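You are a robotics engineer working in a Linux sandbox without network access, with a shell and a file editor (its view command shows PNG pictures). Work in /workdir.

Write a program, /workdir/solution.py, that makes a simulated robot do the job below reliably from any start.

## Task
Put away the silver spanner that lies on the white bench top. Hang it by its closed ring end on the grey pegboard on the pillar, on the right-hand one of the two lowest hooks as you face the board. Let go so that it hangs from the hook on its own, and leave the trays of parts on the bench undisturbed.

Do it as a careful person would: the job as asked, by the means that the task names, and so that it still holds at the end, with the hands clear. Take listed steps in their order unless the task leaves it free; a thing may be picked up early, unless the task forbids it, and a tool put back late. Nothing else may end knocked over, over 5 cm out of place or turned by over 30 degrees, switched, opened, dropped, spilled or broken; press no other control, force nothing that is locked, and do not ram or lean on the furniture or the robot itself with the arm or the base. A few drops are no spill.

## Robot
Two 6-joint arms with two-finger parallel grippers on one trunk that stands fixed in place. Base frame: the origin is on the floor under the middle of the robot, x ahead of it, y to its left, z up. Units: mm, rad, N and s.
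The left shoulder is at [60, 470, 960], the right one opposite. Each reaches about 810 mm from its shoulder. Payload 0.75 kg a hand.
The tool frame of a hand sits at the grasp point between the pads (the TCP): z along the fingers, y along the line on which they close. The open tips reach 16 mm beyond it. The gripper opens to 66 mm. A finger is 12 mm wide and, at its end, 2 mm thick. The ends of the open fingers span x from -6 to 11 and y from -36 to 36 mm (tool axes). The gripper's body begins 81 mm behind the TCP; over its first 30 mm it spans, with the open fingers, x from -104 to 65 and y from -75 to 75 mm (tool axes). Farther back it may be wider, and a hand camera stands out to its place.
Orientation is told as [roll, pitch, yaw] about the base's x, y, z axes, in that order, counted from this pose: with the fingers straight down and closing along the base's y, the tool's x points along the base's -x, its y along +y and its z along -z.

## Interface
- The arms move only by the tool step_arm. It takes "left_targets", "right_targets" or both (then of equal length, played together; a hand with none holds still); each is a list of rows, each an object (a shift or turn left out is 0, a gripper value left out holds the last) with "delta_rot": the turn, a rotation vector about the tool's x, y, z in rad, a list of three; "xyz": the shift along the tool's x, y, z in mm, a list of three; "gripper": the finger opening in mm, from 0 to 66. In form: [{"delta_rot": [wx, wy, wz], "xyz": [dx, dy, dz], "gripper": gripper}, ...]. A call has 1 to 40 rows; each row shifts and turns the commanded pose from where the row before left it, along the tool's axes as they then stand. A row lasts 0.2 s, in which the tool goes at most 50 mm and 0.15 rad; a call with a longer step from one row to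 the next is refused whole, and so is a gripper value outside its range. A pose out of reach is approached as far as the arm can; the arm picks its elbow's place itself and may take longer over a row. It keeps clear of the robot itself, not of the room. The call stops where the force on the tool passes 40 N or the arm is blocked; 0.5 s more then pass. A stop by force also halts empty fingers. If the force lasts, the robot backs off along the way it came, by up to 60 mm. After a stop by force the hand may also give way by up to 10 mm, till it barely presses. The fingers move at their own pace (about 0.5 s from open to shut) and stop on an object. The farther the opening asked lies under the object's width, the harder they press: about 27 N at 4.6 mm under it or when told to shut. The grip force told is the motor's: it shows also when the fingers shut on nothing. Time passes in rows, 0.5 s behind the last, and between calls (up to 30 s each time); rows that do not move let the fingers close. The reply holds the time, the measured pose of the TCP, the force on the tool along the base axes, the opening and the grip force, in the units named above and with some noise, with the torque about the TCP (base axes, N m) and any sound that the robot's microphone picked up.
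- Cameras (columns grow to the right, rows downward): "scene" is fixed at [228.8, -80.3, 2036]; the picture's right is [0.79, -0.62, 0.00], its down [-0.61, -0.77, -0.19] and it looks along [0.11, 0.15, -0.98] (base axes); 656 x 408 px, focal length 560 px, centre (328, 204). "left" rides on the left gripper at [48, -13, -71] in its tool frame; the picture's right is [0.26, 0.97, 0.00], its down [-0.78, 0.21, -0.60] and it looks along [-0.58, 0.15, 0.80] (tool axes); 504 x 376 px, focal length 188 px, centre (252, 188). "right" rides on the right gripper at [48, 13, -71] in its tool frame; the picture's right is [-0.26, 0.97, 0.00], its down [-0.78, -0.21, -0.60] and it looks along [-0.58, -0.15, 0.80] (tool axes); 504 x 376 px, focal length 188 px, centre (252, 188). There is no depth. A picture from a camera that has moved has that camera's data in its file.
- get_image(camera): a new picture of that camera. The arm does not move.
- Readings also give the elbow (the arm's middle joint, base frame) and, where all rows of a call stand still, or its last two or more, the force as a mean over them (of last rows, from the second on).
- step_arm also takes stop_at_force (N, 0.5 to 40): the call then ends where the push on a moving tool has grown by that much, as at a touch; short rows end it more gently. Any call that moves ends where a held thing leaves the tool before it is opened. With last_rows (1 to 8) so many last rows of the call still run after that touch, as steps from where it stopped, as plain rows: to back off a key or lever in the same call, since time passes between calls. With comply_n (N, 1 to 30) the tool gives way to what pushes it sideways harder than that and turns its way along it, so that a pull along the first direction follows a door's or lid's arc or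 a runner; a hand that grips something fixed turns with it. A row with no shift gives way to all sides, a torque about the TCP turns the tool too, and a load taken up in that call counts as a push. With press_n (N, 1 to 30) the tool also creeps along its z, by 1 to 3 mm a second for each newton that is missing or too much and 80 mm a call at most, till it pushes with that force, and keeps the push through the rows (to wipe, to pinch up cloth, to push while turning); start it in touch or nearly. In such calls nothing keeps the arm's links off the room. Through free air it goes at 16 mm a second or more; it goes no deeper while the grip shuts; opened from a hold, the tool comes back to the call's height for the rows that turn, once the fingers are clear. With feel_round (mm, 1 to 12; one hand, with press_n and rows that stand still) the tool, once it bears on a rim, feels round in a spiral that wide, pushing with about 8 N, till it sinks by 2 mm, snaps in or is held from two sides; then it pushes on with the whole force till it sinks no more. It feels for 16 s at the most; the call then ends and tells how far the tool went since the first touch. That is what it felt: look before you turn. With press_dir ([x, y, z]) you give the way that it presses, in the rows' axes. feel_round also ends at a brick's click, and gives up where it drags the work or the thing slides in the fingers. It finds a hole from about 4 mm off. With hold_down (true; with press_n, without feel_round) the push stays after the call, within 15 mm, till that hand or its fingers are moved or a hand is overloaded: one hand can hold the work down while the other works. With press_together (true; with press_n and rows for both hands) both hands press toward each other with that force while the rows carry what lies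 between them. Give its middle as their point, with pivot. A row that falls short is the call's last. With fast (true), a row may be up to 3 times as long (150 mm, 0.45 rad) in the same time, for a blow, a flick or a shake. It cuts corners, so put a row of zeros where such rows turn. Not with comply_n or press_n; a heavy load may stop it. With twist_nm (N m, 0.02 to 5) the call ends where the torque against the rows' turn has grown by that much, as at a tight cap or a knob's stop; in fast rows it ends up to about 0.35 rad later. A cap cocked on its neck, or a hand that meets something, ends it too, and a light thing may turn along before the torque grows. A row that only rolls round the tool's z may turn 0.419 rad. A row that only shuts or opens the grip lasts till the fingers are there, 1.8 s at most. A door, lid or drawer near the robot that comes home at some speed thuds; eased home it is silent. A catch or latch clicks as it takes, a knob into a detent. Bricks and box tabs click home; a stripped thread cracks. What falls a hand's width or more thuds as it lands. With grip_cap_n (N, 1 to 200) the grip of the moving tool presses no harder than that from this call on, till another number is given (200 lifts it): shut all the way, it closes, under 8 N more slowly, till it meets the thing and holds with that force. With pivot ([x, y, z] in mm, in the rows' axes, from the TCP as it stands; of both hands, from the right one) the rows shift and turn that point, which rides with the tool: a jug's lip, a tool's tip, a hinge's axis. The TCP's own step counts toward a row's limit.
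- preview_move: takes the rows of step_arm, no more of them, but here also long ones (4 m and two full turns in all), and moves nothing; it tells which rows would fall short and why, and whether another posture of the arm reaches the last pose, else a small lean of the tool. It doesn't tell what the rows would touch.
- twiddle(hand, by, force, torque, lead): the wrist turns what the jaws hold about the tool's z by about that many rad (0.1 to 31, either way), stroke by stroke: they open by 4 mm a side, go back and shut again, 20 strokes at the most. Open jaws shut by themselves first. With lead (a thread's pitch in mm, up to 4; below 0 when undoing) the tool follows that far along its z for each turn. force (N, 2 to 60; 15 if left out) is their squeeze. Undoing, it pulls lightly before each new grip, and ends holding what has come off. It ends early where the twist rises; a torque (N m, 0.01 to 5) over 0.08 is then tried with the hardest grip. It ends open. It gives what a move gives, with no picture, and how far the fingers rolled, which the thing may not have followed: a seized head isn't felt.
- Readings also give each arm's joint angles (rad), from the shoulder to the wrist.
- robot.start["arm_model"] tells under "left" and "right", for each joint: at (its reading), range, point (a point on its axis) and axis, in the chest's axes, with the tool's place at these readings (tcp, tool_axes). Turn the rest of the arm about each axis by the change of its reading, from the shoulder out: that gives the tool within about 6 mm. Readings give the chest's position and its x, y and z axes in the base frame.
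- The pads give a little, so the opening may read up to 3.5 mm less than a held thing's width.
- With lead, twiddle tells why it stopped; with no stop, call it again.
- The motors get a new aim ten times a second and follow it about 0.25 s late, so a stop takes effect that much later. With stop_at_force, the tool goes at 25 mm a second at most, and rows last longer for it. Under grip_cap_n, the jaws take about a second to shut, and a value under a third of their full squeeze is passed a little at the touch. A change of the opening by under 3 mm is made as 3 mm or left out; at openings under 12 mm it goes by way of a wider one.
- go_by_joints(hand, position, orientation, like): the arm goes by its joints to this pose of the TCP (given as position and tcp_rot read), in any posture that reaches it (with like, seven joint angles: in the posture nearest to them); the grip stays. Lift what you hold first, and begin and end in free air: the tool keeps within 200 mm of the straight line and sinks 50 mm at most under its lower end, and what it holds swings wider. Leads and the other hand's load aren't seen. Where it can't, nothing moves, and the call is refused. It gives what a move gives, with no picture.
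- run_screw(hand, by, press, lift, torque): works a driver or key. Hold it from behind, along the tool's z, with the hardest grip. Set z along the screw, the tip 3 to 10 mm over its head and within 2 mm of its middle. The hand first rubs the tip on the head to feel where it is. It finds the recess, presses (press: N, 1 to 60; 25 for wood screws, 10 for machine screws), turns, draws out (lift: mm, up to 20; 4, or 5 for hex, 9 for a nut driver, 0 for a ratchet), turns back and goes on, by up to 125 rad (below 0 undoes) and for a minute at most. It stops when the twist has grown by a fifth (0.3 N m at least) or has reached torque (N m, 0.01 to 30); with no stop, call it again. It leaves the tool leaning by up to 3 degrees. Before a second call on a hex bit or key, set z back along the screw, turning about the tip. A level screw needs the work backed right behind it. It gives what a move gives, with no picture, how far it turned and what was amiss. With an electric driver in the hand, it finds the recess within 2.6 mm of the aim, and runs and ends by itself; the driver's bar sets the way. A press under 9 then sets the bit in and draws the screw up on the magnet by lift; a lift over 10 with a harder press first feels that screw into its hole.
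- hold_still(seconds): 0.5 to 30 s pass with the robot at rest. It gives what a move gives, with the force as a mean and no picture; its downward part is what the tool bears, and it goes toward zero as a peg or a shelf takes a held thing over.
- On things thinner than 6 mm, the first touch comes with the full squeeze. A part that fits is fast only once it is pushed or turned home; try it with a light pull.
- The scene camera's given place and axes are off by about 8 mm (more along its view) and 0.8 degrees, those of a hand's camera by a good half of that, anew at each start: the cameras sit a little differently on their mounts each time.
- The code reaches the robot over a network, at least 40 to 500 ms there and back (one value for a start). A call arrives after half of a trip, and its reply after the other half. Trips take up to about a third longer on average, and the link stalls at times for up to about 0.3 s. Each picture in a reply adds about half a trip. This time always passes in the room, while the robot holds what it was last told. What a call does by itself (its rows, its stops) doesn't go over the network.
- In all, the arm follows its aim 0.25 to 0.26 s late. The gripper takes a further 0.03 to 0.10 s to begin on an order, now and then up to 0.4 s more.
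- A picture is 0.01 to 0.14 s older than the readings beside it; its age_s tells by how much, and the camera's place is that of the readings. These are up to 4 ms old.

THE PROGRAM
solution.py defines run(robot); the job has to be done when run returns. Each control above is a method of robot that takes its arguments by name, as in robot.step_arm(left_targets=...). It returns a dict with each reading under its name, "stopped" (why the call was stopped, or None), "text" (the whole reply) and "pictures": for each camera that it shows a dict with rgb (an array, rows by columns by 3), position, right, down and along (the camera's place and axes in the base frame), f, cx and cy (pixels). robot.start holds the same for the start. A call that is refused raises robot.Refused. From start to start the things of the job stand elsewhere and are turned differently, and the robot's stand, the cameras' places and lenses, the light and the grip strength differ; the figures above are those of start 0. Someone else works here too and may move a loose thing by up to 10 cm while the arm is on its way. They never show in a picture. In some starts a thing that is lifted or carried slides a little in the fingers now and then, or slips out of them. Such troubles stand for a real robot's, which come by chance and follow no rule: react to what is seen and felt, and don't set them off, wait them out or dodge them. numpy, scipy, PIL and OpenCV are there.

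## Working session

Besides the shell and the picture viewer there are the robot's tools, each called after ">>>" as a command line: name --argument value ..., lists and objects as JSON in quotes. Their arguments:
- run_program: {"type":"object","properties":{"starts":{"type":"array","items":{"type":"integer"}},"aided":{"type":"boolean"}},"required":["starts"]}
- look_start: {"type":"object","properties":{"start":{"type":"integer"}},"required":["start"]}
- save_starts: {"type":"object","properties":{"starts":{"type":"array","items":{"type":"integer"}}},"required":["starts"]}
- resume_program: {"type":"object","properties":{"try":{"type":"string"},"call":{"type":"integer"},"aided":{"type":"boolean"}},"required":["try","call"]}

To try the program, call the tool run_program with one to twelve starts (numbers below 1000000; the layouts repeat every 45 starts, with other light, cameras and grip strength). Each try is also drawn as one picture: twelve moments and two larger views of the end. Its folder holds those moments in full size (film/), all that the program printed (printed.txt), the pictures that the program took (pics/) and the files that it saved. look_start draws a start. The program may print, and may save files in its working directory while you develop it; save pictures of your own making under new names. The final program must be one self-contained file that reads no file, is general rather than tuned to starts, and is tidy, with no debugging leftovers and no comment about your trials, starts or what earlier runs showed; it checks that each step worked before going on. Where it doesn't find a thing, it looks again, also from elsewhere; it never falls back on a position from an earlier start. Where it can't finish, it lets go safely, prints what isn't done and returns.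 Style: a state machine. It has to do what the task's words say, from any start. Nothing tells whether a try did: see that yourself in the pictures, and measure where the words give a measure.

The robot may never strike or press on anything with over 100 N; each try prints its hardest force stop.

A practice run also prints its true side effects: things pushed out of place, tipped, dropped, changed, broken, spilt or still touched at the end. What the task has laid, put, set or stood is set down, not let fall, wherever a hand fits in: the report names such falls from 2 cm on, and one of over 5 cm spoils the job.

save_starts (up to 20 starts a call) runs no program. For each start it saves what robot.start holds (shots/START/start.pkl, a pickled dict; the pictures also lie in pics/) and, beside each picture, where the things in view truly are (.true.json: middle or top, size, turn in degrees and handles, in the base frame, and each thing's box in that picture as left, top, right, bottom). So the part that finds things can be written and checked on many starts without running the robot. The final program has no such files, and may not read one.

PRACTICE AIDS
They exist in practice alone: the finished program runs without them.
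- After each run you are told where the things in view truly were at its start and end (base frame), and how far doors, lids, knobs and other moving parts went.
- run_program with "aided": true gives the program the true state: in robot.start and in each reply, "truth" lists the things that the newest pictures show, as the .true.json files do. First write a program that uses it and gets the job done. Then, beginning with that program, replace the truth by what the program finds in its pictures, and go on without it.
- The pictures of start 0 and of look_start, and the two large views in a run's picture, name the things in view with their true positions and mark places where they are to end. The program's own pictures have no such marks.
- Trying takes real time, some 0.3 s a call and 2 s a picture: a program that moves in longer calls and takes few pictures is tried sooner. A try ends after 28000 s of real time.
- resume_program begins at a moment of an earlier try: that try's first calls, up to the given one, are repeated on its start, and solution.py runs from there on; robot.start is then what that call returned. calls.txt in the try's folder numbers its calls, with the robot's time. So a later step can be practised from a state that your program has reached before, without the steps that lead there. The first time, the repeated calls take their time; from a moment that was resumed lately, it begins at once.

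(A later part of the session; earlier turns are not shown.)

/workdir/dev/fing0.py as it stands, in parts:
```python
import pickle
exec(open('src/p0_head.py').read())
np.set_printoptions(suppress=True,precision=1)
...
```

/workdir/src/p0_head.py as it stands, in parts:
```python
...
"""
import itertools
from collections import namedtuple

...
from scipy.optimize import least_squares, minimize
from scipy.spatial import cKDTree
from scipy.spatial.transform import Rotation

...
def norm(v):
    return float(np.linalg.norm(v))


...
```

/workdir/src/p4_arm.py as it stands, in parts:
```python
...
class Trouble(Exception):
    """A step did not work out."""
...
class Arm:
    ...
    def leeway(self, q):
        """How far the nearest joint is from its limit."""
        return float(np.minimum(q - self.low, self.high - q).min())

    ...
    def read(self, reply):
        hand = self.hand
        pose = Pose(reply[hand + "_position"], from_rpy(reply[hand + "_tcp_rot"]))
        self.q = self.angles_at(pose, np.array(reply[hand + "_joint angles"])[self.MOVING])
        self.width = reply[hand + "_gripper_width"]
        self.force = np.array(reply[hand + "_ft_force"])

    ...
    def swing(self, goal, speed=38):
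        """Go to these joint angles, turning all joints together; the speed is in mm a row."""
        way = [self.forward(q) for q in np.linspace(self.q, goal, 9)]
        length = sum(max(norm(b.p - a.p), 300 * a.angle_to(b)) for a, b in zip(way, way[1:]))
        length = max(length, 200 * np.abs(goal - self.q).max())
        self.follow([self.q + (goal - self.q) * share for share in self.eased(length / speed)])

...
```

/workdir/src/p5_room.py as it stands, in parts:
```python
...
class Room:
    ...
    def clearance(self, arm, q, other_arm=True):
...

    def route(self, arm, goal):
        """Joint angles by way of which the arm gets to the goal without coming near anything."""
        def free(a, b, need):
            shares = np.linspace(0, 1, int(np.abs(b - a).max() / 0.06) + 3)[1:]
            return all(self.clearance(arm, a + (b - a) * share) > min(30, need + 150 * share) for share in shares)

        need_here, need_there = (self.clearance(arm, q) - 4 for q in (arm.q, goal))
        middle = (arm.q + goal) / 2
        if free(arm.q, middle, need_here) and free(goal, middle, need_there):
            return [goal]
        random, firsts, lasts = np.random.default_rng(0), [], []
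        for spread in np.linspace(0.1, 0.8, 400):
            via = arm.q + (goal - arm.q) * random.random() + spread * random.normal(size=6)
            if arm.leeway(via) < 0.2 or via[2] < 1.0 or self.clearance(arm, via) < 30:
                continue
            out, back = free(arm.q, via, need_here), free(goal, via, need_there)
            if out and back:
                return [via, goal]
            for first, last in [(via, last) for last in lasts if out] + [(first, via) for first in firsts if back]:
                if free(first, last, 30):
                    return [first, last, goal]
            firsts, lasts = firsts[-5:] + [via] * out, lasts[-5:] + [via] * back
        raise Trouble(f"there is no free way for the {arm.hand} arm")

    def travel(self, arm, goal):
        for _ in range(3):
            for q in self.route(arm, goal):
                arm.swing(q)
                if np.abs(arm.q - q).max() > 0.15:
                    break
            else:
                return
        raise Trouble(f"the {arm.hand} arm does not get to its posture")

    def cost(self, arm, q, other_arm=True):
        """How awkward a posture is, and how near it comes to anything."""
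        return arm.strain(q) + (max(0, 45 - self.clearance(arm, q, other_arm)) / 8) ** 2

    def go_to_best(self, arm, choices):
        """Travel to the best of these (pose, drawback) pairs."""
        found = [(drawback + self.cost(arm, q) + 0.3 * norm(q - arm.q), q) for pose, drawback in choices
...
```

View /workdir/start0/pics/000_scene.png

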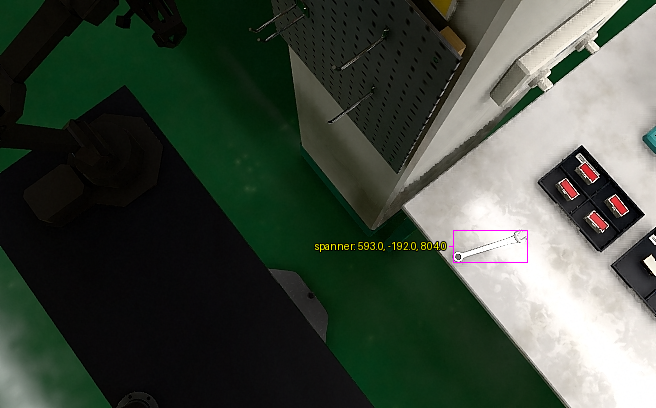

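View /workdir/v/m.png

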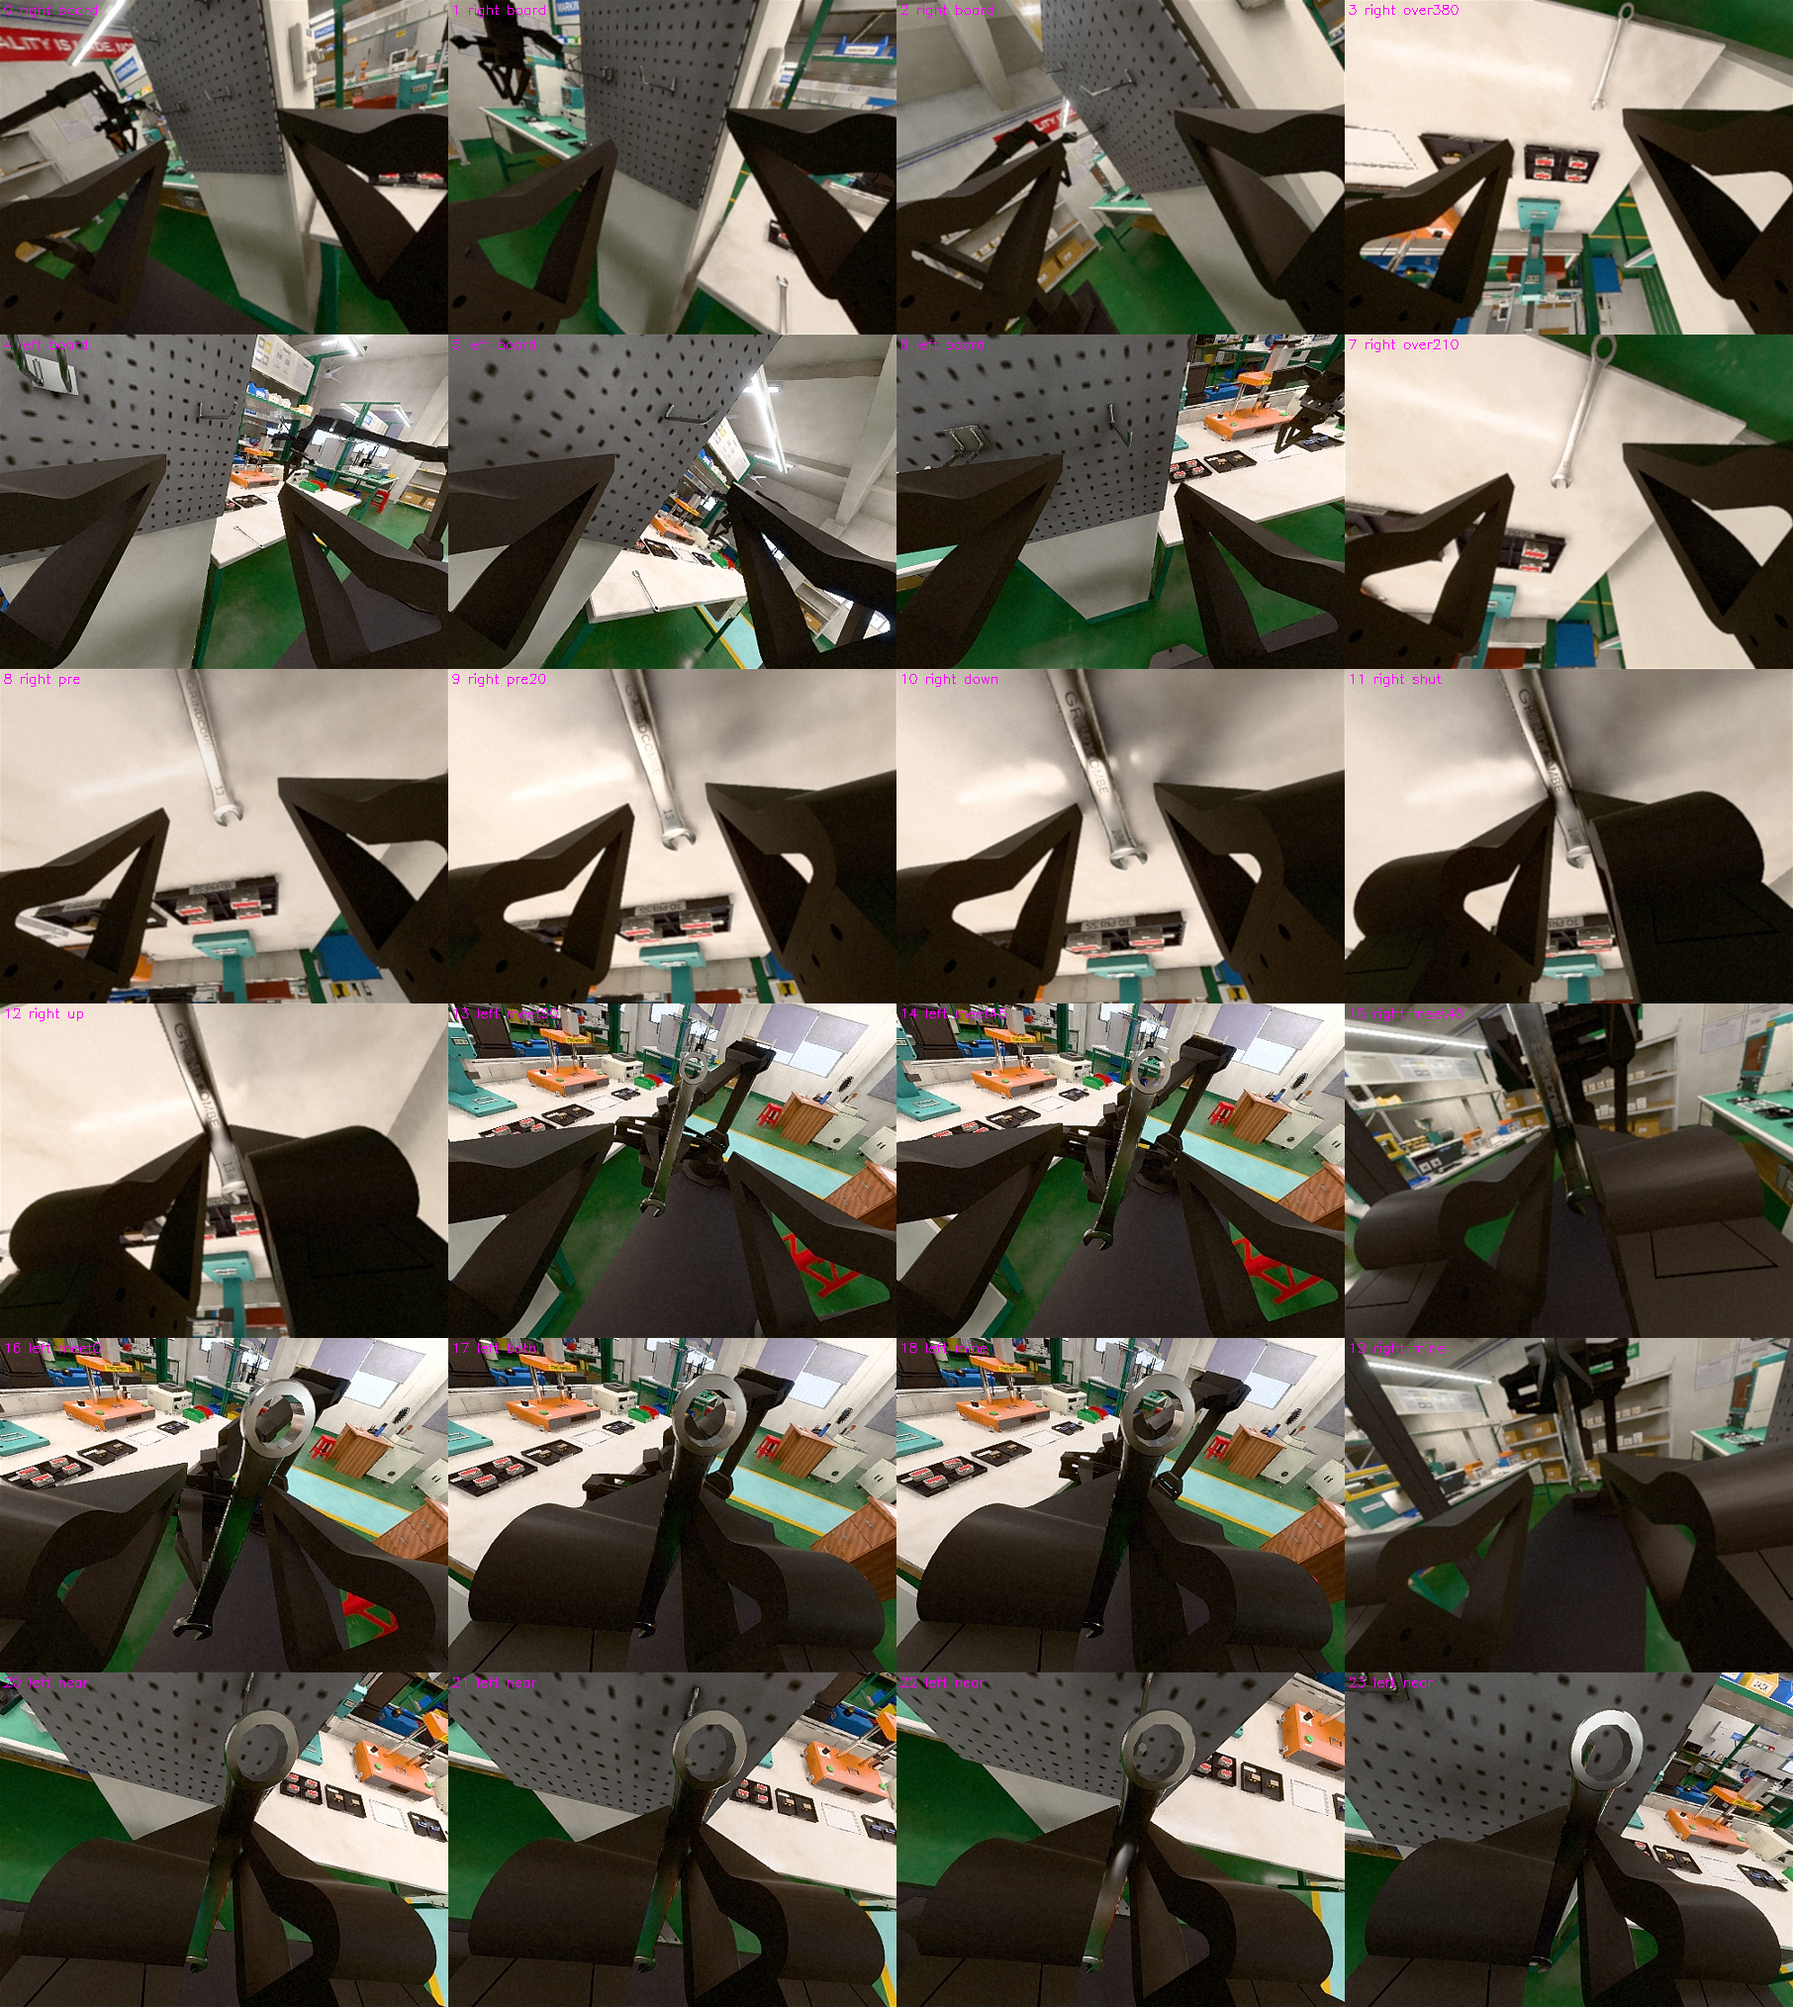

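```bash
cd /workdir && python3 - <<'EOF'
import re
p='src/p5_room.py'; s=open(p).read()
a=s.index('    def route(self'); b=s.index('    def cost(self')
s=s[:a]+'''    def route(self, arm, goal):
        """The shortest way through a net of random postures that does not come near anything."""
        ends = [(q, self.clearance(arm, q) - 4) for q in (arm.q, goal)]
        random = np.random.default_rng(0)
        nodes = [arm.q, goal]

        @functools.cache
        def free(a, b):
            way = np.linspace(nodes[a], nodes[b], int(np.abs(nodes[b] - nodes[a]).max() / 0.05) + 3)
            return all(self.clearance(arm, q) > min(25, *(gap + 40 * norm(q - end) for end, gap in ends)) for q in way)

        if free(0, 1):
            return [goal]
        for spread in np.linspace(0.1, 0.8, 500):
            via = arm.q + (goal - arm.q) * np.clip(random.uniform(-0.3, 1.3), 0, 1) + spread * random.normal(size=6)
            if arm.leeway(via) > 0.15 and via[2] > 1.1 and self.clearance(arm, via) > 30:
                nodes.append(via)
        lengths = cdist(nodes, nodes, "minkowski", w=[9, 9, 4, 1, 1, 0.3]) + 0.5
        for _ in range(3000):
            after, way = dijkstra(lengths, indices=1, return_predecessors=True)[1], [0]
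            while way[-1] != 1 and after[way[-1]] >= 0:
                way.append(after[way[-1]])
            if way[-1] != 1:
                break
            blocked = [(a, b) for a, b in zip(way, way[1:]) if not free(a, b)]
            if not blocked:
                return [nodes[i] for i in way[1:]]
            for a, b in blocked:
                lengths[a, b] = lengths[b, a] = np.inf
        raise Trouble(f"there is no free way for the {arm.hand} arm")

    def travel(self, arm, goal):
        for _ in range(3):
            for q in self.route(arm, goal):
                arm.swing(q, speed=25 if arm.load else 38)
                if np.abs(arm.q - q).max() > 0.15:
                    break
            else:
                return
        raise Trouble(f"the {arm.hand} arm does not get to its posture")

'''+s[b:]
open(p,'w').write(s)
p='src/p0_head.py'; s=open(p).read()
s=s.replace("import itertools\n","import functools\nimport itertools\n").replace("from scipy.spatial import cKDTree\n","from scipy.sparse.csgraph import dijkstra\nfrom scipy.spatial import cKDTree\nfrom scipy.spatial.distance import cdist\n")
open(p,'w').write(s)
EOF
python3 -V; python3 -c "import scipy,numpy,cv2;print(scipy.__version__,numpy.__version__,cv2.__version__)"; nproc; cat runs/010_start16/log.txt | cut -c1-200; cat runs/010_start4/log.txt | cut -c1-200 | tail -22
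```

```text
Python 3.13.15
1.16.1 2.3.5 4.12.0
2
[8]   mv r 33 [ 115. -323. 1487.] err [  1.3 -12.8   2.4] [ 1.5  0.2 -0.5] q [ 2.11 -0.38  1.51 -2.46  1.94 -0.99] lag [ 11.  21.  10. -17.   9.  -6.] F [ 0.  4. -1.] w 65.9
[13]   mv r 19 [ 109.  -40. 1207.] err [  1.7   0.9 -10.2] [-0.7  0.3  0.1] q [ 1.91  0.04  1.9  -1.86  1.47 -1.17] lag [  4.   2.  10. -13.   8.  14.] F [-2.  2.  5.] w 65.9
[13] look 0 right board [431.0, -112.0, 804.0] 79.0 1
[13] True [ 273.89   67.9  1016.99] [-0. -0.  0. -0. -0.  0.] [-0.36  0.01  0.01  1.68  1.56 -1.68] 113
[16]   mv r 7 [  49.  -60. 1192.] err [ 1.4  3.  -3.5] [-0.9  0.3 -0.9] q [ 2.07 -0.07  2.03 -1.89  1.38 -1.54] lag [-0. 38. -5.  3. 11.  1.] F [-8. 14. -1.] w 65.9
[16] look 1 right board [431.0, -112.0, 804.0] 79.0 1
[16] True [ 274.86   66.31 1017.13] [-0.  0. -0. -0.  0.  0.] [-0.5  -0.07  0.07  1.85  1.69 -1.77] 106
[20]   mv r 11 [ 127.  -72. 1186.] err [-1.4  1.6 -0.1] [-0.5 -0.1  0.6] q [ 1.86  0.02  2.12 -2.13  1.58 -0.59] lag [  5.   4.  -4.  -1.  -2. -10.] F [-1.  2.  6.] w 65.9
[22]   mv r 5 [  90.  -37. 1130.] err [ 1.7  0.3 -0.4] [ 0.1 -0.  -0.3] q [ 1.87  0.14  2.19 -2.28  1.52 -0.21] lag [-4.  7. -6. -1. 10. -7.] F [-0.  2.  5.] w 65.9
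[22] look 2 right board [431.0, -112.0, 804.0] 79.0 1
[22] True [ 272.42   67.06 1012.88] [ 0. -0.  0. -0. -0. -0.] [-0.29  0.34  0.43  1.7   2.07 -1.17] 71
[31]   mv r 39 [ 395. -260. 1103.] err [-1.9  1.   3.8] [ 0.5 -0.5 -0.2] q [ 0.57  0.17  1.18 -0.03  1.8  -0.  ] lag [ 8. -2. 11. -8. -3.  1.] F [-15.  -8. -11.] w 65.9
[31] look 3 right over380 [431.0, -112.0, 804.0] 79.0 1
[49] look 6 left board [586.0, -263.0, 804.0] 151.0 1
[49] True [ 474.52   67.38 1014.65] [-0.18  0.11 -0.11 -1.12  2.25  0.08] [-0.34 -0.04  0.14  3.94  0.81  2.87] 104
[52]   mv r 7 [ 554. -285.  936.] err [ 3.8 -1.9  3.2] [ 0.1 -0.7 -0. ] q [ 0.36  0.5   1.27 -0.07  1.15 -0.08] lag [  2.   3. -16.  -3.   6.  -1.] F [3. 2. 6.] w 66.0
[52] look 7 right over210 [586.0, -263.0, 804.0] 151.0 1
[55]   mv r 12 [ 565. -255.  876.] err [ 0.9 -2.9 -0.2] [-0.   0.2 -0.5] q [ 0.45  0.7   1.13 -0.22  1.2   0.96] lag [-5.  5. -4. -1.  6. -8.] F [-20. -11.  -1.] w 66.0
[55] look 8 right pre [586.0, -263.0, 804.0] 151.0 1
[59]   mv r 7 [ 565. -255.  836.] err [-2.2  0.2  0.9] [-0.1  0.3 -0.2] q [ 0.46  0.75  1.19 -0.23  1.1   0.98] lag [ -3.   1. -13.   0.  14.  -4.] F [7. 2. 5.] w 43.9
[59] look 9 right pre20 [586.0, -263.0, 804.0] 151.0 1
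[61]   mv r 5 [ 565. -255.  824.] err [-0.6  0.9  0.7] [-0.   0.1  0.1] q [ 0.46  0.77  1.19 -0.23  1.07  0.98] lag [ -1.   0. -13.   1.  17.  -3.] F [2. 0. 6.] w 43.9
[62]   mv r 3 [ 565. -255.  821.] err [-1.6  0.4 -1.2] [-0.1  0.2  0.1] q [ 0.46  0.77  1.2  -0.23  1.07  0.98] lag [  2.   2. -10.   0.  15.  -2.] F [-8. -3.  4.] w 43.9
[64]   mv r 2 [ 565. -255.  818.] err [1.2 1.2 0.4] [ 0.1 -0.5  0.3] q [ 0.46  0.78  1.2  -0.23  1.05  0.98] lag [ 2.  0. -9. -2.  6. -4.] F [6. 3. 4.] w 43.9
[65]   mv r 3 [ 565. -255.  815.] err [0.1 1.8 1.3] [ 0.4 -0.1 -0.1] q [ 0.46  0.78  1.2  -0.23  1.05  0.98] lag [ 2. -1. -9. -8.  6. -3.] F [-8. -4.  3.] w 43.9
[66]   mv r 3 [ 565. -255.  812.] err [0.3 1.9 4.2] [ 0.1 -0.3 -0.1] q [ 0.46  0.78  1.2  -0.23  1.05  0.99] lag [  4.  -4. -17.  -0.  19.   2.] F [-14.  -6.   7.] w 44.2
[67]   mv r 1 [ 566. -253.  816.] err [ 0.1  0.2 -0. ] [0. 0. 0.] q [ 0.46  0.78  1.2  -0.23  1.05  0.99] lag [  1.   2. -14.  -0.  15.  -0.] F [6. 5. 8.] w 44.6
[67] touch at [0.38 2.06 0.16]
[67] look 10 right down [586.0, -263.0, 804.0] 151.0 1
[69] look 11 right shut [583.0, -269.0, 804.0] 152.0 1
[72]   mv r 9 [ 565. -255.  856.] err [-2.9  2.2 -8.4] [ 0.1  0.9 -0.1] q [ 0.46  0.74  1.16 -0.22  1.14  0.97] lag [ 3. 46. -0. -4.  4.  2.] F [ -2.  -1. -10.] w 13.2
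[74]   mv r 6 [ 565. -255.  926.] err [-2.3  0.7 -9.6] [-0.4  0.9  0.1] q [ 0.46  0.67  1.04 -0.21  1.33  0.94] lag [ 3. 45.  6. -2.  4.  1.] F [ -2.  -1. -10.] w 13.2
[74] look 12 right up [577.0, -269.0, 901.0] 151.0 3
[79]   mv l 22 [ 197.   87. 1177.] err [-1.5  0.4  0.9] [-0.1 -0.2 -0.2] q [ 1.09 -0.4   2.38 -0.48 -0.7  -1.88] lag [  1.  22.  -9. -15.  10.  -6.] F [  5. -13.   3.] w 66.0
[82]   mv r 23 [ 355.  -30. 1236.] err [ 188.7  -91.4 -197.2] [-37.1  35.4 -28.8] q [ 0.67  0.34  1.39 -0.29  0.6   0.98] lag [0. 0. 0. 0. 0. 0.] F [-1. -1. -1.] w 0.0
```

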